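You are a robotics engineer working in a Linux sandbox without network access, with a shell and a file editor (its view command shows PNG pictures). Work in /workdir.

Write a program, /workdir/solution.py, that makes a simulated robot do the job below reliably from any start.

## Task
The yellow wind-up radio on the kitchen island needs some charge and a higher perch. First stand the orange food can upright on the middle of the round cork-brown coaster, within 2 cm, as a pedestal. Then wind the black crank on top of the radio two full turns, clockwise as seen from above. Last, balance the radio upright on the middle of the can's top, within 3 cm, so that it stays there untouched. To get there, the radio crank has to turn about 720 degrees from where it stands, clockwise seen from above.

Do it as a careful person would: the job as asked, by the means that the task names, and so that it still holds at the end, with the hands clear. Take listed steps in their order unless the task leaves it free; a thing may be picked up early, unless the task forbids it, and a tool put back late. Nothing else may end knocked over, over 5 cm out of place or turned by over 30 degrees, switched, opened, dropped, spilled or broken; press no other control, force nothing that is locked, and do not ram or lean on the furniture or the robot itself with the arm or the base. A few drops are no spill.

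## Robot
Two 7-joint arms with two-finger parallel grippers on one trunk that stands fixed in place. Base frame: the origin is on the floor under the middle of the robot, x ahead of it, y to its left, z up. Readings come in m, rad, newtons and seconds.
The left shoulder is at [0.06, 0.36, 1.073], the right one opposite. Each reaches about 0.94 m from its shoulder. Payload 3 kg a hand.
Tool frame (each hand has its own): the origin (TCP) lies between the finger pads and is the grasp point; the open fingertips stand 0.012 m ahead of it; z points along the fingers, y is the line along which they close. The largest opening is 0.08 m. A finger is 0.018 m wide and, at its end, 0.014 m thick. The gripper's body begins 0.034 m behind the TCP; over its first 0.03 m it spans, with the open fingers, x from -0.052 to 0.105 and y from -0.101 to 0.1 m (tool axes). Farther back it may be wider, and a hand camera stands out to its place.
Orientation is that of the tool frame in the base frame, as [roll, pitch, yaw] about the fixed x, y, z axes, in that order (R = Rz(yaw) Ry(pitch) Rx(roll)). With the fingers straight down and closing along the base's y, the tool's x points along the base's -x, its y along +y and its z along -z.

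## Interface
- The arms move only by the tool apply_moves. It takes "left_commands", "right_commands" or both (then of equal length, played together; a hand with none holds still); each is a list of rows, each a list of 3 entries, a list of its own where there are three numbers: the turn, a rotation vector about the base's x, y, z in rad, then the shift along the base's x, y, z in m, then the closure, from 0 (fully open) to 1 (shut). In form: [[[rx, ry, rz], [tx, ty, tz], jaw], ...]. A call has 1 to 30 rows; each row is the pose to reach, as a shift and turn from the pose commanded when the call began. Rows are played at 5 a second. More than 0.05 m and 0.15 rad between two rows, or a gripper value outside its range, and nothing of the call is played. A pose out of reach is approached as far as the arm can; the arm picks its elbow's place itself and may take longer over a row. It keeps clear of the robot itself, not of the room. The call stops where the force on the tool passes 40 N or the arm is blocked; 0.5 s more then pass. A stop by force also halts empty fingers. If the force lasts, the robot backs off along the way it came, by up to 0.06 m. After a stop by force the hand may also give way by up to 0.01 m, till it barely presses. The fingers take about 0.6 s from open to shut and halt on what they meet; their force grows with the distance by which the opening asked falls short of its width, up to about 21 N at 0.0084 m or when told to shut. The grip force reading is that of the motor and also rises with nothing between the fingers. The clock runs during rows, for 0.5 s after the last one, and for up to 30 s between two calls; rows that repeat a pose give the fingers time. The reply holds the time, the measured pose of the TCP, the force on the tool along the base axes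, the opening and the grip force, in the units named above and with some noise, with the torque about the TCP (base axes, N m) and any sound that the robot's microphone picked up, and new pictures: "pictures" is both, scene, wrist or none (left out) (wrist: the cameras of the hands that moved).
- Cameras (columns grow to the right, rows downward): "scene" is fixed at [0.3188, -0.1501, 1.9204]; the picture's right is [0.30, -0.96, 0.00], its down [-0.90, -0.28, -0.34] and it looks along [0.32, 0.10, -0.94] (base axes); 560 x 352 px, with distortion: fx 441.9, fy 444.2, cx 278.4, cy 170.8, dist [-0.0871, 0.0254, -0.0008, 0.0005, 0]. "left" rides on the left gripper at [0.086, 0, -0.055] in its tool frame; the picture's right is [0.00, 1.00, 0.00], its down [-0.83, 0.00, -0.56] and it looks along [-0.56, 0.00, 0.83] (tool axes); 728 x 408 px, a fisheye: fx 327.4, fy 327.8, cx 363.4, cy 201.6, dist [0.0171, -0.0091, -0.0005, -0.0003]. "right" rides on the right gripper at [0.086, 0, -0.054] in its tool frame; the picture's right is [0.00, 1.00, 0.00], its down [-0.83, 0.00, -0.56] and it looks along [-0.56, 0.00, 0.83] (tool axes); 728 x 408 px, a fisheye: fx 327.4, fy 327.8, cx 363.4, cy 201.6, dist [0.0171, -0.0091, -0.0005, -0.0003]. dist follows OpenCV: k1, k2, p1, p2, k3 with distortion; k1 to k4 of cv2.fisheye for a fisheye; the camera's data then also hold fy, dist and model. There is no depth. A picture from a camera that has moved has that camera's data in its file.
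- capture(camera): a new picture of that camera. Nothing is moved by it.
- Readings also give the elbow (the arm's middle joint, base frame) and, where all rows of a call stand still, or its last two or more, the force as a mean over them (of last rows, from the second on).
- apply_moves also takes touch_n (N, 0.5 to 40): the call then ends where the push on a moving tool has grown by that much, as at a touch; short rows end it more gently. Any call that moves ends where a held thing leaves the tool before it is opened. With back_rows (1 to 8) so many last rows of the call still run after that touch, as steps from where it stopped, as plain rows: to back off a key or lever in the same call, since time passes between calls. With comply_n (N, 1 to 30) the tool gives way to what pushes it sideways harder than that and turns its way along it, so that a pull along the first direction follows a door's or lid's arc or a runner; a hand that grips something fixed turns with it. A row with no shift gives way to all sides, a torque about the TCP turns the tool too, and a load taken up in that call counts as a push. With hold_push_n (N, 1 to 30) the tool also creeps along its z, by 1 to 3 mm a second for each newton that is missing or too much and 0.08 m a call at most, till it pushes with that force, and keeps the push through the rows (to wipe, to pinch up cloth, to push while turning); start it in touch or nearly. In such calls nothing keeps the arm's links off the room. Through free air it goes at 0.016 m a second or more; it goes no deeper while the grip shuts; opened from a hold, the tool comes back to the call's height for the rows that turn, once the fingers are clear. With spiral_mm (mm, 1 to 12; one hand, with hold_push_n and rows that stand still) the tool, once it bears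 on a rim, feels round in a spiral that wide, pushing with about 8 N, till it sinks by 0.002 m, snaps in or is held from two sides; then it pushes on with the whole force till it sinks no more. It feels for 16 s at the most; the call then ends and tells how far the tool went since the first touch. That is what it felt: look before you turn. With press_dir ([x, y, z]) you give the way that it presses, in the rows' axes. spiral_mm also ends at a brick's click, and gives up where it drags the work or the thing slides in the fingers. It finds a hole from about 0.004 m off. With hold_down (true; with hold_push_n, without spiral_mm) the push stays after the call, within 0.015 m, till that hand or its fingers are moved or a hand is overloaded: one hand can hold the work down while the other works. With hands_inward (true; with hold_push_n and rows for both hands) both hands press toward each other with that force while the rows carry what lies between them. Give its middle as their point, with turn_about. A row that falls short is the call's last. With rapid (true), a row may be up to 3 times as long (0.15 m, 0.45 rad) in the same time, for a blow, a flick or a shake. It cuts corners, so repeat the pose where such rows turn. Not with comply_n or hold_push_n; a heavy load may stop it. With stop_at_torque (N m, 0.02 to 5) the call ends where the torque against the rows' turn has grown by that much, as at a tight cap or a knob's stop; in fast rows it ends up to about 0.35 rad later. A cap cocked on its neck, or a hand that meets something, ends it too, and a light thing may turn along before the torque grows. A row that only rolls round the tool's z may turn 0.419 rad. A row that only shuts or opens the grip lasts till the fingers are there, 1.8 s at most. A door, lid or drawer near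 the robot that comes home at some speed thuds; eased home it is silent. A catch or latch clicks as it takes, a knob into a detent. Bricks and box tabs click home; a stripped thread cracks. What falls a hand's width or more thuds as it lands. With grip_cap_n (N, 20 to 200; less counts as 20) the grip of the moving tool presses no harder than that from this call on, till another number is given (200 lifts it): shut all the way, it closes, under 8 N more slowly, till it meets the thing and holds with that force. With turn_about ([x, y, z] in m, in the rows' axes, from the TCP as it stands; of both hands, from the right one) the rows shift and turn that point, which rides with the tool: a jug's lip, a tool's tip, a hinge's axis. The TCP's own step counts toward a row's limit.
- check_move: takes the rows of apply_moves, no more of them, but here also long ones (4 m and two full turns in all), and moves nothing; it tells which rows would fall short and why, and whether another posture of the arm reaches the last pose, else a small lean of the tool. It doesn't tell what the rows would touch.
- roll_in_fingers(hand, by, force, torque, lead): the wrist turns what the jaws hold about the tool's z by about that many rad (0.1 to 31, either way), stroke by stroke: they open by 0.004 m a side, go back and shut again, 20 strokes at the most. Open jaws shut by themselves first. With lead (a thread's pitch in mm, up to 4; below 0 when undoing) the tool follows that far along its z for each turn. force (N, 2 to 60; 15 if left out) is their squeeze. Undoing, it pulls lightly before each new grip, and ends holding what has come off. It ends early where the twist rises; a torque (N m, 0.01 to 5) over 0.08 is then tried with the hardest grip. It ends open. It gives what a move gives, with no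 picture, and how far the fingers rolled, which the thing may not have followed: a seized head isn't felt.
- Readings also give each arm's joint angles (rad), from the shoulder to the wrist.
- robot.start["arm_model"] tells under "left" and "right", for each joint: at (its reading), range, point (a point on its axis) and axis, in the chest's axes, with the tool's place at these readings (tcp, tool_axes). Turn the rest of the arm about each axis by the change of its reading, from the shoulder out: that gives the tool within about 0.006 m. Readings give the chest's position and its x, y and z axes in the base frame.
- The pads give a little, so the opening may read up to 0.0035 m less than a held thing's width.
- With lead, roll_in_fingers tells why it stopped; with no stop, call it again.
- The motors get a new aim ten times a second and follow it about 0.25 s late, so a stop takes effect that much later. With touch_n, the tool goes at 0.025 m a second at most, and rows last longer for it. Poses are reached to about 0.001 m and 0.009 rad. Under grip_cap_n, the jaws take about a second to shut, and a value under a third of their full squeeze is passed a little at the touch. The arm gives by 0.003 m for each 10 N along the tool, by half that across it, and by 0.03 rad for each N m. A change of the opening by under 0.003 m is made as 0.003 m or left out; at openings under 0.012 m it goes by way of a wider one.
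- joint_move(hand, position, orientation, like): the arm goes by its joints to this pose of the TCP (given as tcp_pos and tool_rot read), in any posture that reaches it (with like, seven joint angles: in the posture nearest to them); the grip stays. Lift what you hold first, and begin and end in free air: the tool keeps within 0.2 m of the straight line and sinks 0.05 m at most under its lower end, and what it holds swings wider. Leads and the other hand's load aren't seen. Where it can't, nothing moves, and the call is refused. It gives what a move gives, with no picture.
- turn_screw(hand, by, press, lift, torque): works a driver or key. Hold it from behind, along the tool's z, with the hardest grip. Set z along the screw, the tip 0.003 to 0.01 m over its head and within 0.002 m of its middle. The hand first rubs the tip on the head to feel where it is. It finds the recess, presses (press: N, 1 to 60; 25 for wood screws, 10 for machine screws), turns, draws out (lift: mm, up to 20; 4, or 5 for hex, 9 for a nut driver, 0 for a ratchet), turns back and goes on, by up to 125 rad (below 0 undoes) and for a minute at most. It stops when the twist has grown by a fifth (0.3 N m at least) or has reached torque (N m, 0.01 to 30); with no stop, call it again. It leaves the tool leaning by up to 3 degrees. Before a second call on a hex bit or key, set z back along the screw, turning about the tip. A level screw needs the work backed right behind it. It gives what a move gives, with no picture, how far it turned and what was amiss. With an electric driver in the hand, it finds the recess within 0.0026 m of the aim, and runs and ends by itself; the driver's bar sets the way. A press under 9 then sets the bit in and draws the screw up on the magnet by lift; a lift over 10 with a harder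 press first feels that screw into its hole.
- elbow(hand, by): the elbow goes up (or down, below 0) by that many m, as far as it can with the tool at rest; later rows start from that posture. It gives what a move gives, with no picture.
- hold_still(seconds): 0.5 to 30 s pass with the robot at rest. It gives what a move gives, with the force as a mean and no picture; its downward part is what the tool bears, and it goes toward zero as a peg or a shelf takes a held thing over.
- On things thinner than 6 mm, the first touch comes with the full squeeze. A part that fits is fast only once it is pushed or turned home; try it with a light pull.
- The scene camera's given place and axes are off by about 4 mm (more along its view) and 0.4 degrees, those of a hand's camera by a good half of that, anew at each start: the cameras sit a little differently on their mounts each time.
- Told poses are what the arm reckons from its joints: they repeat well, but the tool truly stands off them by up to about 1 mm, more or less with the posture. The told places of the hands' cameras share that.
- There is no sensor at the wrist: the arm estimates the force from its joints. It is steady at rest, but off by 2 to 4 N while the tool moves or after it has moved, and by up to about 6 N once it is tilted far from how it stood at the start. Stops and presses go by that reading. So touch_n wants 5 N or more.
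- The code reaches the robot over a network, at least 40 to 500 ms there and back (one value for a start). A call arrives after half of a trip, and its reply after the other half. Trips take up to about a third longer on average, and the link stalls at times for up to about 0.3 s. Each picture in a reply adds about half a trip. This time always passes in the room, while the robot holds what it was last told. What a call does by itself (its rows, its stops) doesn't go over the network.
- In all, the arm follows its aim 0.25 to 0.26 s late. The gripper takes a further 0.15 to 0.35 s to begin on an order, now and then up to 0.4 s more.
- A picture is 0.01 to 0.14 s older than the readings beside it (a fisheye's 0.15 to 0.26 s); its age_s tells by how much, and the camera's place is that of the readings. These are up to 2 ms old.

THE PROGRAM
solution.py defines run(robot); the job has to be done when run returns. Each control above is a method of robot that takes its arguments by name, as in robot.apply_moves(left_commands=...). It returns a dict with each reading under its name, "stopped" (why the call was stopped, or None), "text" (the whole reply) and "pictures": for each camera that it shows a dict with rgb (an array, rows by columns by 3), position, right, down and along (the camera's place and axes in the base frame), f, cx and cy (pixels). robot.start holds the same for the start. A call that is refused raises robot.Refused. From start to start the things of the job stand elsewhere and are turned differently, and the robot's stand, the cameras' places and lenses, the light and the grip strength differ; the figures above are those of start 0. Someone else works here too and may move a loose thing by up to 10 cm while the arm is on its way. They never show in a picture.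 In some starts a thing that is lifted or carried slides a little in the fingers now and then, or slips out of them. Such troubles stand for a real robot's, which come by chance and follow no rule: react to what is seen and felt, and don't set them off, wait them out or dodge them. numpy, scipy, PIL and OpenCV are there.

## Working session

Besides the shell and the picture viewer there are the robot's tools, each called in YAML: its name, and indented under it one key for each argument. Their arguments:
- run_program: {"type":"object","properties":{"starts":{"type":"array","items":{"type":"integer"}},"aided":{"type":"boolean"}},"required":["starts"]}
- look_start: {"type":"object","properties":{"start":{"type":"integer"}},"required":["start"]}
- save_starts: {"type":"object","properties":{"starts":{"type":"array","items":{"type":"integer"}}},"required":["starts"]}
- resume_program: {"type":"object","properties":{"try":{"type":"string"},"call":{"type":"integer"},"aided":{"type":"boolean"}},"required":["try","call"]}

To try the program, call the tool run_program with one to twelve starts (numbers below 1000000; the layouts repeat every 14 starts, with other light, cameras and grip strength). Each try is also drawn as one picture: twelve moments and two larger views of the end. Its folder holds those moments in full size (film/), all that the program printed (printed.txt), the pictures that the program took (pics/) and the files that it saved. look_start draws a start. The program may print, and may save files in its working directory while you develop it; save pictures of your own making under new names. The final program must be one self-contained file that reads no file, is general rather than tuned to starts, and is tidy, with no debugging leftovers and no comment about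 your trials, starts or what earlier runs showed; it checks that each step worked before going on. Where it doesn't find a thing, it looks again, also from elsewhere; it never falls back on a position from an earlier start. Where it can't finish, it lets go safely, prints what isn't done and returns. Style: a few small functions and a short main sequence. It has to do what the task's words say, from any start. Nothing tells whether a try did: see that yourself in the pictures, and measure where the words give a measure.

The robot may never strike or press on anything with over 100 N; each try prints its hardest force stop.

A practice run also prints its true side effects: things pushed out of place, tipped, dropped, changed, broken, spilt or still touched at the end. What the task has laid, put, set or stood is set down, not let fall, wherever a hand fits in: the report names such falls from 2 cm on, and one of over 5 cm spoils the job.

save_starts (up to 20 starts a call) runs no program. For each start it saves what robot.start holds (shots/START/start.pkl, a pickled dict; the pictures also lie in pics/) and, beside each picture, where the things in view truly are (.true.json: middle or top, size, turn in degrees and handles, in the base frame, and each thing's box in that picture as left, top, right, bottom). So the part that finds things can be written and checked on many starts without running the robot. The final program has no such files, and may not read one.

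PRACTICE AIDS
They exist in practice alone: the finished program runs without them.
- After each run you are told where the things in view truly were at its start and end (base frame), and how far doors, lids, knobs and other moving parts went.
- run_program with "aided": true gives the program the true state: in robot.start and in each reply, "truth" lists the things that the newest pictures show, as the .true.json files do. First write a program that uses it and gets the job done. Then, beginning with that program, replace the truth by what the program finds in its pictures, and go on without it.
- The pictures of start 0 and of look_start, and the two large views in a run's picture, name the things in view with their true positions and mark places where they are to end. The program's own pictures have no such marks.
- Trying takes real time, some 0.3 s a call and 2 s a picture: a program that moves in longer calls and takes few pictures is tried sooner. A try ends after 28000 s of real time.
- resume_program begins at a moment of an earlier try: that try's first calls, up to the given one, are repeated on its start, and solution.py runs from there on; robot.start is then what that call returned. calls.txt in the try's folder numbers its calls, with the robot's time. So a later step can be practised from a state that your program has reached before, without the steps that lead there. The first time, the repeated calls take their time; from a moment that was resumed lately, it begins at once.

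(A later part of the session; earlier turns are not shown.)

View /workdir/dev/v.png

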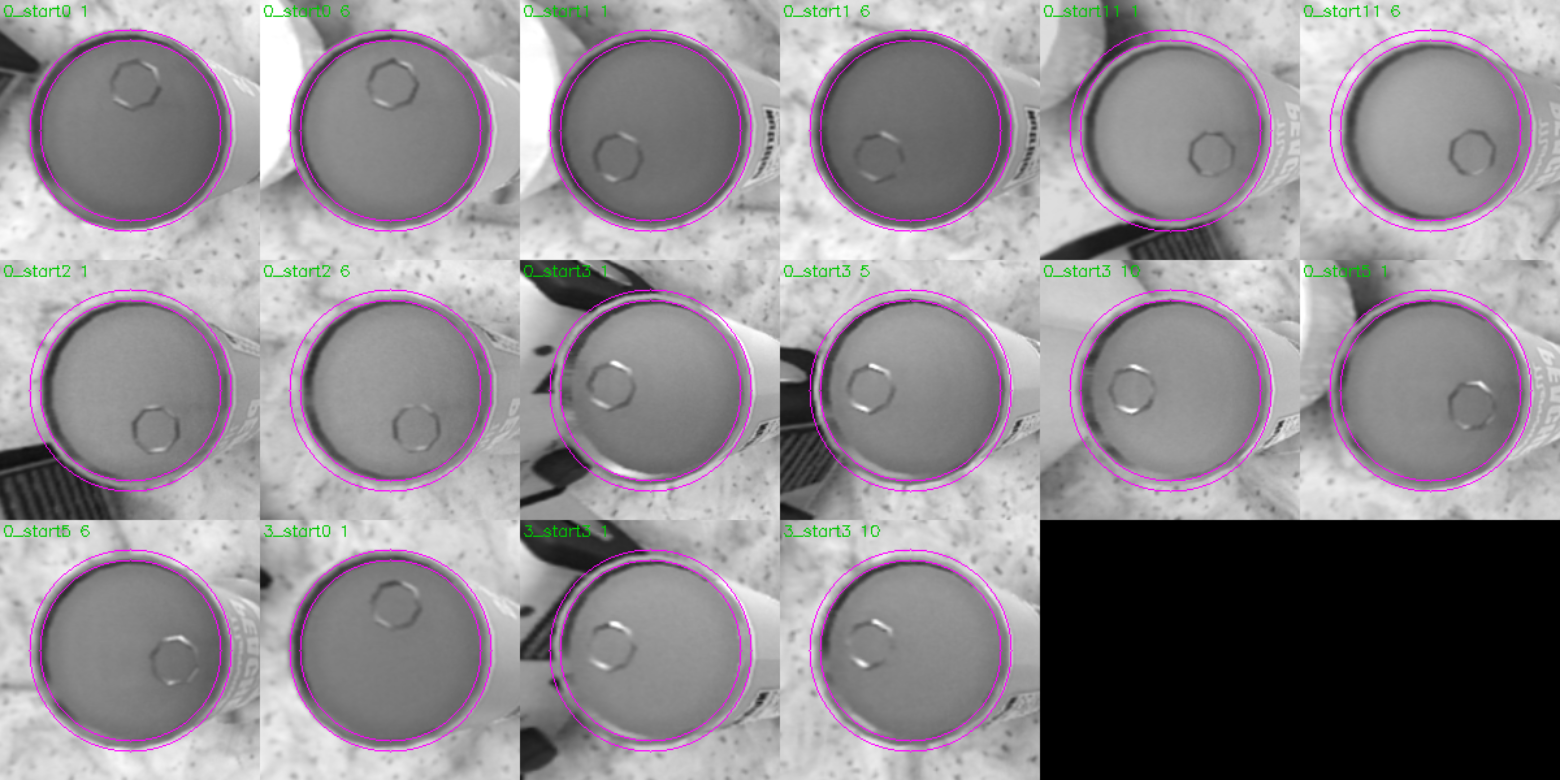

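```bash
cd /workdir; wc -l dev/*.py; cat dev/main.py
```

```text
  160 dev/aided.py
   20 dev/cam.py
   33 dev/data.py
   58 dev/ev.py
   13 dev/geom.py
  655 dev/main.py
   20 dev/overlay.py
   24 dev/pads.py
   10 dev/plan.py
  164 dev/see.py
   11 dev/sheet.py
   20 dev/show.py
  140 dev/vis.py
   47 dev/wrapper.py
 1375 total
"""Stands the can on the coaster, winds the radio's crank two turns and balances the radio on the can.

Things are found by matching drawings of their shapes to the hand cameras' pictures. What was last
seen decides which step comes next, so a thing that slips or gets moved is simply seen to again.
"""
from collections import namedtuple
from itertools import product

import cv2
import numpy as np
from scipy.optimize import minimize
from scipy.spatial.transform import Rotation

TABLE = 0.91
COASTER_HEIGHT, CAN_HEIGHT = 0.006, 0.11
PERCH = TABLE + COASTER_HEIGHT + CAN_HEIGHT
CAN_WIDTH, RADIO_WIDTH, KNOB_WIDTH, OPEN = 0.073, 0.07, 0.0175, 0.08
CRANK_ARM = 0.048
KNOB_HOLD, BODY_HOLD = 0.126, 0.078    # heights of the two grips above the radio's foot
WINDING, WINDING_SLACK, STROKE = np.radians([725, 6, 250])
REACH = 0.70                           # shoulder to wrist, short of the straight arm
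APPROACH = 0.08
TILTS = np.radians(np.arange(0, 51, 5))
HANDOVER = np.array([0.6, 0.0])        # both hands reach here
PARK = np.array([0.44, 0.41, 1.3, -0.7, 0.4, 0])
LOOKOUTS = [PARK, np.array([0.45, 0.1, 1.3, 0, 0.1, 0]), np.array([0.65, 0.3, 1.28, -1.3, 0.3, 0])]

# A thing's pose is [x, y, z of its foot, yaw, pitch, crank turned clockwise].
# A hand's pose is [x, y, z, heading, tilt of the fingers toward the heading, sideways lean].
X, Y, Z, YAW, PITCH, CRANK = range(6)
HEADING = YAW


class Setback(Exception):
    """A step went wrong, and has to be begun again."""


class Hopeless(Exception):
    """The job cannot go on."""


# ---------------------------------------------------------------- geometry

def wrap(angle, period=2 * np.pi):
    return (angle + period / 2) % period - period / 2


def unit(angle):
    return np.array([np.cos(angle), np.sin(angle)])


def gap(a, b):
    return np.linalg.norm(a[:2] - b[:2])


def tool_pose(place, height, heading, tilt=0.0):
    return np.array([place[X], place[Y], height, heading, tilt, 0.0])


def attitude(pose):
    return Rotation.from_euler('ZYX', pose[3:] * [1, -1, 1]) * Rotation.from_euler('y', np.pi)


def backed(pose, back=APPROACH, aside=0.0):
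    """The hand's pose drawn back along the fingers, and shifted to the camera's side."""
    return pose + np.r_[attitude(pose).apply([aside, 0, -back]), 0, 0, 0]


def corner(start, end):
    """A waypoint that keeps a move on the near side of the island, where it is free."""
    return np.array([min(start[X], end[X]), max(start, end, key=lambda place: place[X])[Y]])


# ---------------------------------------------------------------- seeing

def box(xs, ys, zs):
    return np.array(list(product(xs, ys, zs)))


def drum(radius, zs, x=0.0):
    return np.array([[*(radius * unit(a) + [x, 0]), z] for a in np.arange(32) * np.pi / 16 for z in zs])


def rounded_box(xs, half_width, low, high):
    return np.vstack([box(xs, (b - half_width, half_width - b), (low + a, high - a))
                      for a, b in ((0, 0.008), (0.0024, 0.0024), (0.008, 0))])


OTHER, ORANGE, CORK, YELLOW, BLACK, WOOD = range(6)
LABEL, LID, DISC = drum(0.036, (0.04, 0.1)), drum(0.0365, (0.1, 0.107)), drum(0.05, (0, COASTER_HEIGHT))
CASE = rounded_box((-0.079, 0.079), 0.032, 0.006, 0.087)
CAPS = [rounded_box((0.079 * end, 0.0875 * end), 0.036, 0, 0.085) for end in (-1, 1)]
HANDLE = [drum(0.007, (0.087, 0.098)), box((0, 0.052), (-0.007, 0.007), (0.098, 0.103)),
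          drum(0.008, (0.103, 0.13), CRANK_ARM)]

Kind = namedtuple('Kind', 'colours colour_height solidity foot step free least_match')
KINDS = {'can': Kind([ORANGE], 0.07, 0.4, TABLE + COASTER_HEIGHT / 2, 0.01, [X, Y], 0.33),
         'coaster': Kind([CORK], COASTER_HEIGHT, 1.0, TABLE, 0.01, [X, Y], 0.4),
         'radio': Kind([YELLOW, BLACK], 0.08, 1.0, TABLE, 0.02, [X, Y, YAW, CRANK], 0.35)}
NUDGES = np.diag([0.006, 0.006, 0.006, 0.08, 0.06, 0.12])
FOCAL, CENTRE, SIZE = 330, np.array([630, 330]), np.array([1260, 560])


def shape(name, pose, eye):
    """A thing's convex parts with their colours, from the back to the front as the eye sees them."""
    turn = Rotation.from_euler('ZY', pose[[YAW, PITCH]]).as_matrix()
    parts = [(ORANGE, LABEL), (OTHER, LID)] if name == 'can' else [(CORK, DISC)]
    if name == 'radio':
        lengthwise = (eye - pose[:3]) @ turn[:, 0]
        parts = [(BLACK, cap) for cap in (CAPS if lengthwise > 0 else CAPS[::-1])]
        parts.insert(1 if abs(lengthwise) > CASE[:, X].max() else 2, (YELLOW, CASE))
        wound = Rotation.from_euler('z', -pose[CRANK]).as_matrix()
        parts += [(BLACK, part @ wound.T) for part in HANDLE]
    return [(colour, part @ turn.T + pose[:3]) for colour, part in parts]


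def white_balanced(rgb):
    """The picture scaled so that the pale counter top comes out white."""
    rgb = rgb.astype('f4') / 255
    _, sat, val = cv2.split(cv2.cvtColor(rgb, cv2.COLOR_RGB2HSV))
    pale = sat <= max(0.3, np.percentile(sat, 20))
    low, high = np.percentile(val[pale & (val >= min(0.3, val[pale].max()))], [60, 90])
    return rgb / np.median(rgb[pale & (val >= low) & (val <= high)], axis=0)


def colour_classes(rgb):
    hue, sat, val = cv2.split(cv2.cvtColor(rgb, cv2.COLOR_RGB2HSV))
    yellow = (hue > 36) & (hue < 65) & (sat > 0.55) & (val > 0.33)
    orange = (hue > 10) & (hue <= 36) & (sat > 0.6)
    wood = orange & (cv2.blur(orange * np.where(hue > 28, 1.0, -0.4), (41, 41)) > 0)    # less red than the can
    cork = (hue > 28) & (hue < 41) & (sat > 0.28)
    return np.select([yellow, val < 0.4, wood, orange, cork], [YELLOW, BLACK, WOOD, ORANGE, CORK], OTHER)


def agreement(drawn, seen, solidity):
    """The overlap of two masks; with a low solidity, gaps in the colour count for less."""
    both = np.sum(drawn & seen)
    return both / (both + solidity * np.sum(drawn & ~seen) + np.sum(seen & ~drawn) / solidity + 1)


class View:
    """A hand camera's picture, straightened and sorted by colour."""

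    def __init__(self, picture):
        self.eye = np.array(picture['position'], float)
        self.axes = np.array([picture[axis] for axis in ('right', 'down', 'along')])
        lens = np.array([[picture['f'], 0, picture['cx']], [0, picture['fy'], picture['cy']], [0, 0, 1]])
        pinhole = np.array([[FOCAL, 0, CENTRE[0]], [0, FOCAL, CENTRE[1]], [0, 0, 1.0]])
        col, row = cv2.fisheye.initUndistortRectifyMap(lens, np.array(picture['dist']), np.eye(3), pinhole,
                                                       SIZE, cv2.CV_32F)
        x, y = (col - picture['cx']) / picture['f'], (row - picture['cy']) / picture['fy']
        fingers = (y > 0.5) | ((y > 0.22) & (abs(x) > 0.3))
        self.clear = (np.hypot(x, y) < 1.08) & (row > 1) & ~fingers
        rgb = cv2.remap(white_balanced(picture['rgb']), col, row, cv2.INTER_LINEAR)
        self.shade, self.colours = rgb.max(2), colour_classes(rgb)

    def project(self, points):
        local = (points - self.eye) @ self.axes.T
        return FOCAL * local[..., :2] / np.maximum(local[..., 2:], 0.01) + CENTRE

    def sample(self, image, grid):
        return cv2.remap(image.astype('f4'), self.project(grid).astype('f4'), None, cv2.INTER_LINEAR)

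    def draw(self, parts, size, origin=0, stride=1):
        image = np.zeros(size, 'u1')
        for colour, part in parts:
            pixels = np.rint((self.project(part) - origin) / stride * 16).astype('i4')
            cv2.fillConvexPoly(image, cv2.convexHull(pixels), colour, shift=4)
        return image

    def leave_out(self, name, pose):
        """Disregards what a known thing hides."""
        body = [(1, drum(0.039, (0, CAN_HEIGHT)) + pose[:3])] if name == 'can' else shape(name, pose, self.eye)
        self.clear &= self.draw(body, self.clear.shape) == 0

    def matcher(self, name, pose, size, margin, colours):
        """A function that rates poses near this one, in a window of about size by size pixels."""
        points = np.vstack([part for _, part in shape(name, pose, self.eye)])
        pixels = self.project(points[:, None] + margin * np.vstack([self.axes[:2], -self.axes[:2]]))
        low, high = np.clip([pixels.min((0, 1)), pixels.max((0, 1))], 0, SIZE - 1).astype(int)
        stride = int(np.sqrt(np.prod(high - low)) / size) + 1
        window = np.s_[low[1]:high[1] + 1:stride, low[0]:high[0] + 1:stride]
        clear = self.clear[window]
        seen = self.colours[window][clear]

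        def match(trial):
            drawn = self.draw(shape(name, trial, self.eye), clear.shape, low, stride)[clear]
            return np.mean([agreement(drawn == c, seen == c, KINDS[name].solidity) for c in colours])
        return match

    def mount_error(self, tool):
        """How far the camera sits off its told place (tool axes), from where the open fingertips show."""
        along, across = np.arange(-0.02, 0.018, 0.0002), np.linspace(-0.07, 0.07, 701)
        grid = np.stack(np.meshgrid(along, across, 0.012), -1)[:, :, 0]
        shade = np.clip(self.sample(self.shade, tool[:3] + grid @ attitude(tool).as_matrix().T), 0.3, 0.5)
        mirrored = cv2.matchTemplate(shade[:270], shade[::-1][50:220].copy(), cv2.TM_CCOEFF_NORMED)
        tips = cv2.GaussianBlur(shade[(abs(across) > 0.045) & (abs(across) < 0.052)], (9, 9), 0).mean(0)
        return np.array([0.7 * (along[np.diff(tips).argmax()] - 0.008), 0.0001 * (mirrored.argmax() - 50), 0])


def search(view, name, foot):
    """The rough pose on the island that suits the thing's main colour best, or None."""
    kind = KINDS[name]
    grid = np.stack(np.meshgrid(np.arange(0.52, 1.0, kind.step), np.arange(-0.4, 0.5, kind.step), foot), -1)[:, :, 0]

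    def share(colour, height):
        mask = (view.colours == colour) & view.clear
        return view.sample(cv2.blur(mask.astype('f4'), (31, 31)), grid + [0, 0, height])
    likely = share(kind.colours[0], kind.colour_height) > 0.02
    if name == 'can':
        likely &= np.maximum(share(WOOD, 0), share(WOOD, CAN_HEIGHT)) < 0.15
    yaws = np.arange(6) * np.pi / 6 if YAW in kind.free else [0]
    poses = [np.array([*spot, yaw, 0, 0]) for spot in grid[likely] for yaw in yaws]
    return max(poses, key=lambda pose: view.matcher(name, pose, 60, 0.08, kind.colours[:1])(pose), default=None)


def fit(view, name, pose, free):
    """Refines the free entries of a pose; gives the match and the pose."""
    simplex = np.vstack([np.zeros(len(free)), np.eye(len(free))])
    for size, margin in ((100, 0.04), (260, 0.02), (260, 0.02)):
        match = view.matcher(name, pose, size, margin, KINDS[name].colours)
        if CRANK in free:
            pose = max((pose + k * NUDGES[CRANK] for k in range(-26, 27)), key=match)
        best = minimize(lambda q: -match(pose + q @ NUDGES[free]), simplex[0], method='Nelder-Mead',
                        options=dict(initial_simplex=simplex, xatol=0.02, fatol=1e-3))
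        pose = pose + best.x @ NUDGES[free]
    return match(pose), pose


def centred_on_lid(view, can):
    """The can's pose corrected by the rim of its lid, which the printing on the label does not disturb."""
    shifts = box(*[np.arange(-0.016, 0.0161, 0.0005)] * 2, [0])
    inner, outer = (view.sample(view.shade, can[:3] + shifts[:, None] + drum(radius, [LID[:, Z].max()]))
                    for radius in (0.035, 0.039))
    return can + np.r_[shifts[np.tanh((outer - inner) / 0.15).mean(1).argmax()], 0, 0, 0]


def locate(view, name, feet):
    """The thing's pose, standing at one of these heights, or None if it does not show."""
    rough = [search(view, name, foot) for foot in feet]
    fits = [fit(view, name, pose, KINDS[name].free) for pose in rough if pose is not None]
    match, pose = max(fits, key=lambda found: found[0], default=(0, None))
    if match < KINDS[name].least_match:
        return None
    return centred_on_lid(view, pose) if name == 'can' and gap(view.eye, pose) < 0.23 else pose


# ---------------------------------------------------------------- moving

class Hand:
    def __init__(self, robot, side):
        self.robot, self.side, self.reading = robot, side, robot.start
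        self.sign = 1 if side == 'left' else -1
        self.shoulder = np.array([0.06, 0.36 * self.sign, 1.073])
        self.jaw = 0.0
        self.held_width = None
        self.lifted_from = None
        self.mount_errors = []

    @property
    def pose(self):
        place, turn = (np.array(self.reading[self.side + key]) for key in ('_tcp_pos', '_tool_rot'))
        upright = Rotation.from_euler('xyz', turn) * Rotation.from_euler('y', np.pi)
        heading, pitch, lean = upright.as_euler('ZYX')
        middle = self.wrist_middle(place)
        return np.r_[place, middle + wrap(heading - middle), -pitch, lean]

    @property
    def holding(self):
        return self.held_width is not None and abs(self.reading[self.side + '_grip_width'] - self.held_width) < 0.004

    def bearing(self, place):
        return np.arctan2(place[Y] - self.shoulder[Y], place[X] - self.shoulder[X])

    def wrist_middle(self, place):
        """The heading at which the wrist can turn equally far both ways."""
        return self.bearing(place) - 0.8 * self.sign

    def stretch(self, pose):
        """The distance from the shoulder to the wrist that a pose needs."""
        fingers = np.r_[np.sin(pose[PITCH]) * unit(pose[HEADING]), -np.cos(pose[PITCH])]
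        span = pose[:3] - 0.2065 * fingers - self.shoulder
        along = span @ fingers
        return np.hypot(along, np.linalg.norm(span - along * fingers) - 0.088)

    def tilt_for(self, height, *places):
        """The least outward tilt with which the hand reaches all these places."""
        def need(tilt):
            return max(REACH, *(self.stretch(tool_pose(p, height, self.bearing(p), tilt)) for p in places))
        return min(TILTS, key=need)

    def play(self, poses, **options):
        """Goes through the poses, and tells whether the last was reached."""
        for first in range(0, len(poses), 30):
            part, here = poses[first:first + 30], self.pose
            rows = [[(attitude(pose) * attitude(here).inv()).as_rotvec().tolist(),
                     (pose - here)[:3].tolist(), self.jaw] for pose in part]
            self.reading = self.robot.apply_moves(**{self.side + '_commands': rows}, **options)
            miss = self.pose - part[-1]
            if self.reading['stopped'] or np.linalg.norm(miss[:3]) > 0.008 or np.linalg.norm(miss[3:]) > 0.04:
                return False
        return True

    def move(self, goal, step=0.03, **options):
        way = goal - self.pose
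        rows = int(max(np.linalg.norm(way[:3]) / step, np.abs(way[3:]).sum() / 0.1)) + 1
        return self.play(np.linspace(self.pose, goal, rows + 1)[1:], **options)

    def go(self, goal, step=0.03):
        """A move that has to arrive, with whatever is held still in the fingers."""
< truncated lines 327-336 >
...(self):
        self.play([self.pose], pictures='wrist')
        view, pose = View(self.reading['pictures'][self.side]), self.pose
        if self.jaw == 0 and pose[Z] > PERCH + 0.04:
            self.mount_errors.append(view.mount_error(pose))
        if self.mount_errors:
            view.eye -= attitude(pose).apply(np.median(self.mount_errors, axis=0))
        return view

    def grip(self, width):
        """Squeezes a thing of this width; should it slip out, the fingers stop short of anything else."""
        self.jaw, self.held_width = min(1.0, 1 - (width - 0.02) / OPEN), width
        self.play([self.pose] * 2)
        if not self.holding:
            raise Setback(f'the {self.side} hand missed its grip')

    def set_down(self, lowest):
        """Lowers the held thing till two touches in a row agree, and tells whether it now rests."""
        for _ in range(5):
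            before = self.pose
            if self.move(np.r_[before[:2], lowest, before[3:]], 0.004, touch_n=7) or not self.holding:
                return False
            if before[Z] - self.pose[Z] < 0.002:
                return True
        return False

    def release(self):
        self.jaw, self.held_width, self.lifted_from = 0.0, None, None
        self.play([self.pose] * 2)
        self.move(backed(self.pose), 0.015)

    def let_go(self):
        """Gets clear after a setback; a lifted thing is first put back where it came from."""
        if self.holding and self.lifted_from is not None:
            self.move(np.r_[self.lifted_from[:2], self.pose[Z], self.lifted_from[3:]], 0.015)
            self.set_down(self.lifted_from[Z] - 0.015)
        if self.jaw > 0 or self.pose[Z] < PERCH + 0.05:
            self.release()


class Job:
    """The two hands, of which one works while the other waits aside, and what they last saw."""

    def __init__(self, robot):
        self.active, self.idle = self.hands = Hand(robot, 'right'), Hand(robot, 'left')
        self.things = {}
        self.crank_goal = None

    @property
    def perched(self):
        return self.things['radio'][Z] > PERCH - 0.01

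    def use(self, hand):
        if hand is not self.active:
            self.active.park()
            self.active, self.idle = hand, self.active

    def spot(self, view, name):
        """Notes where a thing shows in a view, and gives its whole pose there, or None."""
        known = self.things.get(name, np.array([0, 0, KINDS[name].foot, 0, 0, 0]))
        if name == 'coaster' and 'can' in self.things:
            view.leave_out('can', self.things['can'])
        pose = locate(view, name, {KINDS[name].foot, known[Z]})
        if pose is not None:
            self.things[name] = np.r_[pose[:3], known[3:]]
        return pose

    def find(self, *names):
        """Looks for things from where the hands are, then from other places; gives what the first look showed."""
        sightings = []
        for hand, place in [(self.active, None), (self.idle, None), *product(self.hands, LOOKOUTS)]:
            if place is not None:
                self.use(hand)
                hand.park(place)
            view = hand.look()
            sightings.append({name: self.spot(view, name) for name in names})
            names = [name for name in names if sightings[-1][name] is None]
            if not names:
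                return sightings[0]
        raise Hopeless(f'no upright {" or ".join(names)} is to be seen')

    def inspect(self, hand, name, heading=None):
        """Takes a close look at a thing, and tells whether it was where it had been seen."""
        self.use(hand)
        known = self.things[name]
        heading = hand.bearing(known) if heading is None else heading
        places = [backed(tool_pose(known, known[Z] + 0.11, heading, tilt), 0.1, 0.02) for tilt in TILTS]
        hand.move(min(places, key=lambda pose: max(hand.stretch(pose), REACH)))
        seen = self.find(*(('can', 'coaster') if name == 'can' else (name,)))[name]
        if seen is None or np.linalg.norm((seen - known)[:3]) > 0.015 or hand is not self.active:
            return False
        if name == 'radio':
            self.count_turns(seen)
        return True

    def count_turns(self, seen):
        """Takes over the radio's seen angles, with the whole and half turns that are known already."""
        radio = self.things['radio']
        radio[YAW] += wrap(seen[YAW] - radio[YAW], np.pi)
        radio[CRANK] += wrap(radio[YAW] - seen[YAW] + seen[CRANK] - radio[CRANK])
        if self.crank_goal is None:
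            self.crank_goal = radio[CRANK] + WINDING

    def take(self, hand, name, grasp, width):
        """Feels its way down to a grasp, and shuts the fingers if the thing is still there."""
        hand.go(backed(grasp))
        hand.move(grasp, 0.005, touch_n=10)
        if np.linalg.norm((hand.pose - grasp)[:3]) > 0.008:
            raise Setback(f'the fingers did not get around the {name}')
        match, seen = fit(hand.look(), name, self.things[name], [X, Y])
        if match < 0.3 or gap(seen, self.things[name]) > 0.02:
            raise Setback(f'the {name} is no longer between the fingers')
        hand.grip(width)

    def lift(self, hand, name, height):
        """Lifts the held thing's foot to a height, and checks that it came along."""
        hand.lifted_from, thing = hand.pose, self.things[name]
        rise = np.array([0, 0, height - thing[Z], 0, 0, 0])
        hand.go(hand.pose + rise, 0.012)
        _, seen = fit(hand.look(), name, thing + rise, [Z, PITCH] if name == 'radio' else [Z])
        if seen[Z] - 0.09 * abs(seen[PITCH]) < height - 0.018 or not hand.holding:
            raise Setback(f'the {name} slid in the fingers')


# ---------------------------------------------------------------- planning

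Lift = namedtuple('Lift', 'hand heading tilt final_heading')


def carry_plan(job):
    """The hand that takes the can and where to: the coaster, or first to where the other hand reaches."""
    can, coaster = job.things['can'], job.things['coaster']

    def easiest(*places):
        return min(job.hands, key=lambda hand: max(gap(place, hand.shoulder) for place in places))

    def tilt(*places):
        return easiest(*places).tilt_for(PERCH, *places)
    if tilt(can, coaster) > max(0.5, tilt(can), tilt(coaster)):
        return easiest(can), HANDOVER
    return easiest(can, coaster), coaster


def lift_plans(job):
    """For each hand, the grip across the radio and the turn with which it best reaches the can's top."""
    radio, plans = job.things['radio'], []
    knob = radio[YAW] - (radio[CRANK] if job.crank_goal is None else job.crank_goal)
    for hand in job.hands:
        sideways = -hand.sign * np.pi / 2
        heading = sideways + wrap(radio[YAW] - sideways, np.pi)
        # The knob has room under the camera's side of the hand; under the other side only at a tilt.
        tilts = (0.21, 0.32, 0.43) if np.cos(knob - heading) > 0 else (0.0,)
        finals = np.linspace(sideways, hand.bearing(job.things['can']), 4)
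        options = [Lift(hand, heading, tilt, final) for tilt in tilts for final in finals]
        plans.append(min(options, key=lambda plan: perch_stretch(job, plan)))
    least = min(perch_stretch(job, plan) for plan in plans)
    return [plan for plan in plans if perch_stretch(job, plan) == least]


def perch_stretch(job, plan):
    pose = tool_pose(job.things['can'], PERCH + BODY_HOLD, plan.final_heading, plan.tilt)
    return max(REACH + 0.01, plan.hand.stretch(backed(pose)), plan.hand.stretch(pose + [0, 0, 0.03, 0, 0, 0]))


def lift_stretch(plan, place):
    return plan.hand.stretch(tool_pose(place, PERCH + BODY_HOLD + 0.03, plan.heading, plan.tilt))


def wind_stretch(hand, place):
    knob = place[:2] + CRANK_ARM * unit(hand.bearing(place))
    return hand.stretch(tool_pose(knob, TABLE + KNOB_HOLD + APPROACH, 0))


def drag_way(radio, place):
    return [radio[:2], np.array([place[X], min(radio[Y], place[Y])]), place]


def workplace(job):
    """The nearest place clear of the can where the radio can be both wound and lifted."""
    radio, can, plans = job.things['radio'], job.things['can'], lift_plans(job)

    def cost(place):
        start, bend, end = drag_way(radio, place)
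        room = np.linalg.norm(np.linspace([start, bend], [bend, end], 10) - can[:2], axis=2).min()
        stretch = max(min(wind_stretch(hand, place) for hand in job.hands),
                      min(lift_stretch(plan, place) for plan in plans))
        excess = [2 * (stretch - REACH), 0.15 - room, 0.165 - gap(place, can)]
        return gap(place, radio) + 20 * np.maximum(excess, 0).sum()
    return min(box(np.arange(0.6, 0.8, 0.01), np.arange(min(radio[Y], -0.14), 0.15, 0.01), [0])[:, :2], key=cost)


def next_step(job):
    can, coaster, radio = (job.things[name] for name in KINDS)
    if job.perched:
        return perch_radio if gap(radio, can) > 0.022 else None
    if gap(can, coaster) > 0.012:
        return stand_can
    if gap(radio, workplace(job)) > 0.018:
        return draw_radio_near
    if job.crank_goal is None or abs(job.crank_goal - radio[CRANK]) > WINDING_SLACK:
        return wind_crank
    return perch_radio


def confirmed(job, step, hand, name, heading=None):
    """Whether a close look shows the thing where it was, and the step still to be due."""
    return job.inspect(hand, name, heading) and next_step(job) is step


# ---------------------------------------------------------------- the steps

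def stand_can(job):
    hand, _ = carry_plan(job)
    if not confirmed(job, stand_can, hand, 'can') or carry_plan(job)[0] is not hand:
        return
    can, goal = job.things['can'], carry_plan(job)[1]
    tilt = hand.tilt_for(PERCH + 0.04, can, goal)
    depth = 0.027 - 0.012 * np.sin(tilt) ** 2 * 2
    job.take(hand, 'can', tool_pose(can, can[Z] + CAN_HEIGHT - depth, hand.bearing(can), tilt), CAN_WIDTH)
    job.lift(hand, 'can', TABLE + 0.038)

    def carry(place):
        hand.go(tool_pose(place, hand.pose[Z], hand.bearing(place), tilt), 0.015)
        job.things['can'] = np.r_[place[:2], can[2:]]
    carry(corner(can, goal))
    carry(goal)
    for _ in range(0 if goal is HANDOVER else 3):
        view = hand.look()
        view.leave_out('can', job.things['can'] + [0, 0, 0.035, 0, 0, 0])
        if job.spot(view, 'coaster') is None and job.spot(job.idle.look(), 'coaster') is None:
            raise Setback('the coaster is out of sight')
        if gap(job.things['coaster'], hand.pose) < 0.003:
            break
        carry(job.things['coaster'])
    if not hand.set_down(hand.lifted_from[Z] - 0.012):
        raise Setback('the can did not come to rest')
    hand.release()
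    job.inspect(hand, 'can')


def take_knob(job, hand, heading, tilted):
    radio = job.things['radio']
    knob, height = radio[:2] + CRANK_ARM * unit(radio[YAW] - radio[CRANK]), radio[Z] + KNOB_HOLD
    tilt = hand.tilt_for(height + 0.04, knob) if tilted else 0.0
    job.take(hand, 'radio', tool_pose(knob, height, heading, tilt), KNOB_WIDTH)


def draw_radio_near(job):
    """Slides the radio by its knob, which a tilted hand reaches from farther away than its case."""
    hand = min(job.hands, key=lambda hand: gap(hand.shoulder, job.things['radio']))
    if not confirmed(job, draw_radio_near, hand, 'radio'):
        return
    radio = job.things['radio']
    start, *stops = drag_way(radio.copy(), workplace(job))
    take_knob(job, hand, hand.bearing(radio), tilted=True)
    grasp = hand.pose
    for stop in stops:
        hand.go(grasp + np.r_[stop - start, 0, 0, 0, 0], 0.012)
        radio[:2] = stop
    hand.release()


def wind_crank(job):
    """Turns the knob round the hub with the wrist, stroke by stroke, and looks how far it has come."""
    hand = min(job.hands, key=lambda hand: wind_stretch(hand, job.things['radio']))
    heading = hand.wrist_middle(job.things['radio']) + STROKE / 2
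    for _ in range(5):
        if not confirmed(job, wind_crank, hand, 'radio', heading):
            return
        radio = job.things['radio']
        by = np.clip(job.crank_goal - radio[CRANK], -0.4, STROKE)
        take_knob(job, hand, heading, tilted=False)
        start = hand.pose
        arm = np.arctan2(*(start - radio)[[Y, X]])
        hand.play([tool_pose(radio[:2] + gap(start, radio) * unit(arm - angle), start[Z], start[HEADING] - angle)
                   for angle in np.linspace(0, by, int(abs(by) / 0.1) + 2)[1:]])
        radio[CRANK] += start[HEADING] - hand.pose[HEADING]
        hand.release()


def perch_radio(job):
    def best_plan():
        return min(lift_plans(job), key=lambda plan: lift_stretch(plan, job.things['radio']))
    hand = best_plan().hand
    if not (job.perched or confirmed(job, perch_radio, hand, 'can')):
        return
    if not confirmed(job, perch_radio, hand, 'radio', best_plan().heading) or best_plan().hand is not hand:
        return
    plan, radio, can = best_plan(), job.things['radio'], job.things['can']
    offset = -0.005 if plan.tilt else 0.0
    job.take(hand, 'radio', tool_pose(radio[:2] + offset * unit(plan.heading), radio[Z] + BODY_HOLD,
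                                      plan.heading, plan.tilt), RADIO_WIDTH)
    job.lift(hand, 'radio', PERCH + 0.028)
    hand.go(tool_pose(can[:2] + offset * unit(plan.final_heading), hand.pose[Z], plan.final_heading, plan.tilt), 0.015)

    placed = np.r_[can[:2], PERCH, radio[YAW] + plan.final_heading - plan.heading, 0, radio[CRANK]]
    view = job.idle.look()
    view.leave_out('radio', placed + [0, 0, 0.028, 0, 0, 0])
    below = locate(view, 'can', [can[Z]])
    if below is not None and gap(below, can) > 0.025:
        raise Setback('the can is no longer under the radio')
    if not hand.set_down(PERCH + BODY_HOLD - 0.012):
        hand.move(hand.pose + [0, 0, 0.04, 0, 0, 0], 0.012)
        raise Setback('the radio did not come to rest on the can')
    hand.release()
    job.things['radio'] = placed
    hand.park()
    job.find('radio')


UNDONE = {stand_can: 'standing the can on the coaster, winding the crank, putting the radio on the can',
          draw_radio_near: 'winding the crank, putting the radio on the can',
          wind_crank: 'winding the crank, putting the radio on the can',
          perch_radio: 'putting the radio on the can'}


def run(robot):
    job, step = Job(robot), stand_can
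    try:
        for hand in job.hands:
            hand.park()
        job.find(*KINDS)
        for _ in range(30):
            step = next_step(job)
            if step is None:
                break
            try:
                step(job)
            except (Setback, robot.Refused) as setback:
                print(f'Trying again: {setback}')
                job.active.let_go()
    except (Hopeless, robot.Refused) as reason:
        print(f'Giving up: {reason}')
        job.active.let_go()
    job.active.park()
    print(f'Not done: {UNDONE[step]}' if step else 'Done: the wound radio stands on the can on the coaster')
```

```bash
cd /workdir; cat dev/wrapper.py dev/ev.py dev/show.py dev/sheet.py; ls runs
```

```text
# ======== development wrapper ========
import pickle as _pk, sys as _sys, time as _time
np.set_printoptions(precision=3, suppress=True, linewidth=200)
_run, _LOG, _TR, _T, _EST = run, [], [], {}, []
def _tag():
    f, names = _sys._getframe(2), []
    while f and f.f_code.co_name != 'run':
        if f.f_code.co_name not in ('play', 'move', '<listcomp>', 'confirmed'): names.append(f.f_code.co_name)
        f = f.f_back
    return '/'.join(names[::-1])
def _poses(ts):
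    T = {t['name']: t for t in ts}; P = {}
    for n, k in (('peaches can', 'can'), ('coaster', 'coaster')):
        if n in T: P[k] = np.array([*T[n]['centre'][:2], T[n]['foot_top_z'][0], 0, np.radians(T[n].get('tilt', 0)), 0])
    if 'radio crank' in T and 'crank weather radio' in T:
        c, r = T['radio crank'], T['crank weather radio']
        P['radio'] = np.array([*c['pivot'][:2], c['pivot'][2] - 0.1, np.radians(r['yaw']), np.radians(r.get('tilt', 0)), np.radians(c['now'])])
    return P
def _show(p): return '[%.3f %.3f %.3f %.0f %.0f %.0f]' % (*p[:3], *np.degrees(p[3:]))
class _Proxy:
    def __init__(s, robot): s.r, s.start, s.Refused, s.n = robot, robot.start, robot.Refused, 0
    def apply_moves(s, **kw):
        side = 'left' if 'left_commands' in kw else 'right'; tag = _tag()
        r = s.r.apply_moves(**kw); s.n += 1; ex = ''
        if r.get('pictures'):
            _LOG.append((tag, {k: v for k, v in r.items() if k != 'text'})); _T.clear(); _T.update(_poses(r.get('truth', [])))
            ex = f' pic{len(_LOG)-1} ' + ' '.join(k[:2] + _show(v) for k, v in _T.items())
        for ln in r['text'].split('\n'):
            if 'out of reach' in ln or 'sound' in ln: ex += ' !!' + ln[:120]
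        if r['stopped']: ex += ' STOP ' + r['stopped'][:70]
        _TR.append(f"{s.n} {r['time_s']} {side[0]} {tag} {np.array(r[side+'_tcp_pos'])} F{np.array(r[side+'_contact_force'])} w{r[side+'_grip_width']}{ex}")
        return r
def _err(name, pose):
    if name not in _T: return ''
    e = pose - _T[name]; k = np.round(e[3] / np.pi); e[3] -= k * np.pi; e[5] = wrap(e[5] - k * np.pi)
    return ' err[%.1f %.1f %.1f %.1f %.1f %.1f]' % (*e[:3] * 1e3, *np.degrees(e[3:]))
_fit, _lid, _print = fit, centred_on_lid, print
def fit(view, name, pose, free):
    m, p = _fit(view, name, pose, free); _TR.append(f'      fit {name} {m:.2f} {_show(p)}{_err(name, p)}'); return m, p
def centred_on_lid(view, can):
    p = _lid(view, can); _TR.append(f'      lid {_show(p)}{_err("can", p)}'); return p
def print(*a): _print(*a); _TR.append('## ' + ' '.join(map(str, a)))
def run(robot):
    try: _run(_Proxy(robot))
    finally: _pk.dump(_LOG, open('log.pkl', 'wb')); open('trace.txt', 'w').write('\n'.join(_TR) + '\n')
"""ev.py GLOB [tagfilter] : locate everything in logged pictures, by distance"""
import main; from main import *; import data, sys, time, os
from multiprocessing import Pool
cv2.setNumThreads(1)
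np.set_printoptions(precision=1,suppress=True,linewidth=170)
def tool(r,c):
    class R: start=r
    return Hand(R,c).pose
def items(pats):
    out=[]
    for pat in pats.split(','):
        src=[x for x in data.starts() if x[0]<14 or 100<=x[0]<114] if pat=='start' else data.shots('/workdir/runs/'+pat)
        last={}
        for x in src:
            d,i,tag,c,p,r,P=x; k=(d,c,tuple(np.round(r[c+'_tcp_pos'],2)),str({n:v.round(2) for n,v in P.items()}))
            if k in last: continue
            last[k]=1; out.append(x)
    return out
def err_of(j):
    d,i,tag,c,p,r,P=I[j]; t=tool(r,c)
    return View(p).mount_error(t) if r[c+'_grip_width']>0.079 and t[2]>PERCH+0.04 else None
def view_of(j):
    d,i,tag,c,p,r,P=I[j]; v=View(p); t=tool(r,c)
    es=[E[k] for k in range(j+1) if I[k][0]==d and I[k][3]==c and E[k] is not None]
    if es: v.eye-=attitude(t).apply(np.median(es,0))
    return v,t
def job(j):
    d,i,tag,c,p,r,P=I[j]; out=[]
    if r[c+'_grip_width']<0.079 or 'take' in tag: return out
    v,t=view_of(j)
    for name in ('radio','can','coaster'):
        if name not in P: continue
        if name=='coaster' and 'can' in P: v.leave_out('can',P['can'])
        if name=='can' and 'radio' in P and P['radio'][2]>1: continue
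        foot=KINDS[name].foot if P[name][2]<0.93 else P[name][2]
        top=P[name][:3]+[0,0,KINDS[name].colour_height]; vis=v.sample(v.clear,top[None,None])[0,0]>.5 or name=='coaster' and gap(P[name],t)<0.1
        rough=search(v,name,foot); m,pose=fit(v,name,rough,KINDS[name].free) if rough is not None else (0,P[name]+1)
        close=gap(t,P[name])<0.11 and t[2]<P[name][2]+0.27
        if name=='can' and gap(v.eye,pose)<0.23: pose=centred_on_lid(v,pose)
        e=pose-P[name]; k=np.round(e[3]/np.pi); e[3]-=k*np.pi; e[5]=wrap(e[5]-k*np.pi)
        out.append((name,close,vis,(str(d)[-11:],i,c[0]),np.r_[e[:2]@unit(t[3])*-1e3,e[:2]@unit(t[3]+np.pi/2)*1e3,np.degrees(e[[3,5]]),m*100,np.degrees(t[4])]))
    return out
def load(pats):
    global I,E
    I=items(pats)
    with Pool(2) as pool: E=pool.map(err_of,range(len(I)))
if __name__=='__main__':
    load(sys.argv[1])
    with Pool(2) as pool: R=sum(pool.map(job,range(len(I))),[])
    for name in KINDS:
      for close in (True,False):
        S=[x for x in R if x[0]==name and x[1]==close]; A=np.array([x[4] for x in S])
        if not len(S): continue
        tol=5 if close else 30; acc=A[:,4]>KINDS[name].least_match*100
        good=(np.abs(A[:,:2]).max(1)<tol)&((np.abs(A[:,2:4]).max(1)<tol)|(not close))
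        print(name,'close' if close else 'far',len(A),'good',(good&acc).sum(),'mean',A[good,:5].mean(0),'std',A[good,:5].std(0),'low',np.sort(A[good,4])[:5])
        for x in [x for x,g,a in zip(S,good,acc) if a and not g][:8]: print('    wrong',x[3],x[4])
        for x in [x for x,g,a in zip(S,good,acc) if not a and (close or x[2])][:6]: print('    missed',x[3],x[4])
from main import *; import data, sys
PAL=np.array([[200,200,200],[0,110,255],[120,180,220],[0,255,255],[0,0,0],[30,60,110]],'u1')
def tile(p,marks=(),txt=''):
    v=View(p); lens=np.array([[p['f'],0,p['cx']],[0,p['fy'],p['cy']],[0,0,1]]); pin=np.array([[FOCAL,0,CENTRE[0]],[0,FOCAL,CENTRE[1]],[0,0,1.]])
    col,row=cv2.fisheye.initUndistortRectifyMap(lens,np.array(p['dist']),np.eye(3),pin,SIZE,cv2.CV_32F)
    im=cv2.remap(p['rgb'][:,:,::-1].copy(),col,row,1); cl=PAL[v.colours]; cl[~v.clear]//=2
    for name,pose in marks:
        l=v.draw([(c+1,q) for c,q in shape(name,pose,v.eye)],v.clear.shape); e=cv2.morphologyEx(l,cv2.MORPH_GRADIENT,np.ones((3,3)))>0; im[e]=cl[e]=(255,0,255)
    out=cv2.resize(np.hstack([im,cl]),None,fx=.55,fy=.55,interpolation=cv2.INTER_AREA); cv2.putText(out,txt,(5,20),0,.6,(0,255,0),2); return out
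def get(d,i,c):
    for x in (data.starts() if d.isdigit() else data.shots('/workdir/runs/'+d)):
        if str(x[0])==d and x[1]==int(i) and x[3][0]==c: return x
if __name__=='__main__':
    name=sys.argv[1]; ims=[]
    for a in sys.argv[2:]:
        d,i,tag,c,p,r,P=get(*a.split(':')); v=View(p)
        if name=='coaster': v.leave_out('can',P['can'])
        q=search(v,name,P[name][2]); m,q=fit(v,name,q,KINDS[name].free) if q is not None else (0,P[name])
        ims.append(tile(p,[(name,q)],f'{a} {m:.2f}'))
    cv2.imwrite('v.png',np.vstack(ims))
import sys,pickle,cv2,numpy as np
L=pickle.load(open(sys.argv[1]+'/log.pkl','rb')); tags=sys.argv[2].split(','); sc=float(sys.argv[3]) if len(sys.argv)>3 else 0.7
ims=[]
for i,(tag,r) in enumerate(L):
    if tag in tags or str(i) in tags:
        for c,p in r['pictures'].items():
            if c=='scene': continue
            im=cv2.resize(p['rgb'][:,:,::-1],None,fx=sc,fy=sc,interpolation=cv2.INTER_AREA); cv2.putText(im,f'{i} {tag}',(5,18),0,.6,(0,255,0),2); ims.append(im)
n=3 if sc<=0.75 else 2
while len(ims)%n: ims.append(ims[0]*0)
cv2.imwrite('dev/v.png',np.vstack([np.hstack(ims[j:j+n]) for j in range(0,len(ims),n)]))
002_start0
003_start0
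004_start5
005_start5
006_start5
007_start5
010_start0
010_start1
010_start11
010_start2
010_start3
010_start5
011_start2
012_start2
013_start0
013_start3
```

```bash
cd /workdir; sed -n 322,342p dev/main.py; cat dev/data.py
```

```text
        view, pose = View(self.reading['pictures'][self.side]), self.pose
        if self.jaw == 0 and pose[Z] > PERCH + 0.04:
            self.mount_errors.append(view.mount_error(pose))
        if self.mount_errors:
            view.eye -= attitude(pose).apply(np.median(self.mount_errors, axis=0))
        return view

    def grip(self, width):
        """Squeezes a thing of this width; should it slip out, the fingers stop short of anything else."""
        self.jaw, self.held_width = min(1.0, 1 - (width - 0.02) / OPEN), width
        self.play([self.pose] * 2)
        if not self.holding:
            raise Setback(f'the {self.side} hand missed its grip')

    def set_down(self, lowest):
        """Lowers the held thing till two touches in a row agree, and tells whether it now rests."""
        for _ in range(5):
            before = self.pose
            if self.move(np.r_[before[:2], lowest, before[3:]], 0.004, touch_n=7) or not self.holding:
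                return False
            if before[Z] - self.pose[Z] < 0.002:
import pickle,glob,os,json,numpy as np
from scipy.spatial.transform import Rotation as Rot
def truth_poses(ts):
    T={t['name']:t for t in ts}; P={}
    for n,k in (('peaches can','can'),('coaster','coaster')):
        if n in T: P[k]=np.array([*T[n]['centre'][:2],T[n]['foot_top_z'][0],0,0,0])
    if 'radio crank' in T and 'crank weather radio' in T:
        c,r=T['radio crank'],T['crank weather radio']
        P['radio']=np.array([*c['pivot'][:2],c['pivot'][2]-0.1,np.radians(r['yaw']),0,np.radians(c['now'])])
    return P
def shots(pat='/workdir/runs/0*_start*'):
    for d in sorted(glob.glob(pat)):
        try: L=pickle.load(open(d+'/log.pkl','rb'))
        except FileNotFoundError: continue
        for i,(tag,r) in enumerate(L):
            for c,p in r['pictures'].items():
                if c!='scene': yield d.split('/')[-1],i,tag,c,p,r,truth_poses(r.get('truth',[]))
def starts():
    for i in sorted(int(d) for d in os.listdir('/workdir/shots')):
        s=pickle.load(open(f'/workdir/shots/{i}/start.pkl','rb'))
        P=truth_poses([t for c in ('scene','left','right') for t in json.load(open(f'/workdir/shots/{i}/pics/000_{c}.true.json'))['things']])
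        for c in('left','right'): yield i,0,'start',c,s['pictures'][c],s,P
def calibrated(View,items):
    """views with the per-run, per-hand median mount error taken out"""
    out=[];E={}
    for d,i,tag,c,p,r,P in items:
        v=View(p); rot=Rot.from_euler('xyz',r[c+'_tool_rot'])
        if r[c+'_grip_width']>0.079: E.setdefault((d,c),[]).append(v.mount_error(np.array(r[c+'_tcp_pos']),rot))
        v.eye=v.eye-rot.apply(np.median(E.get((d,c),[[0,0,0]]),0)); v.rot=rot
        if not os.environ.get('RGB'): del v.rgb
        v.shade=v.shade.astype('f2')
        out.append((d,i,tag,c,v,r,P))
    return out
```

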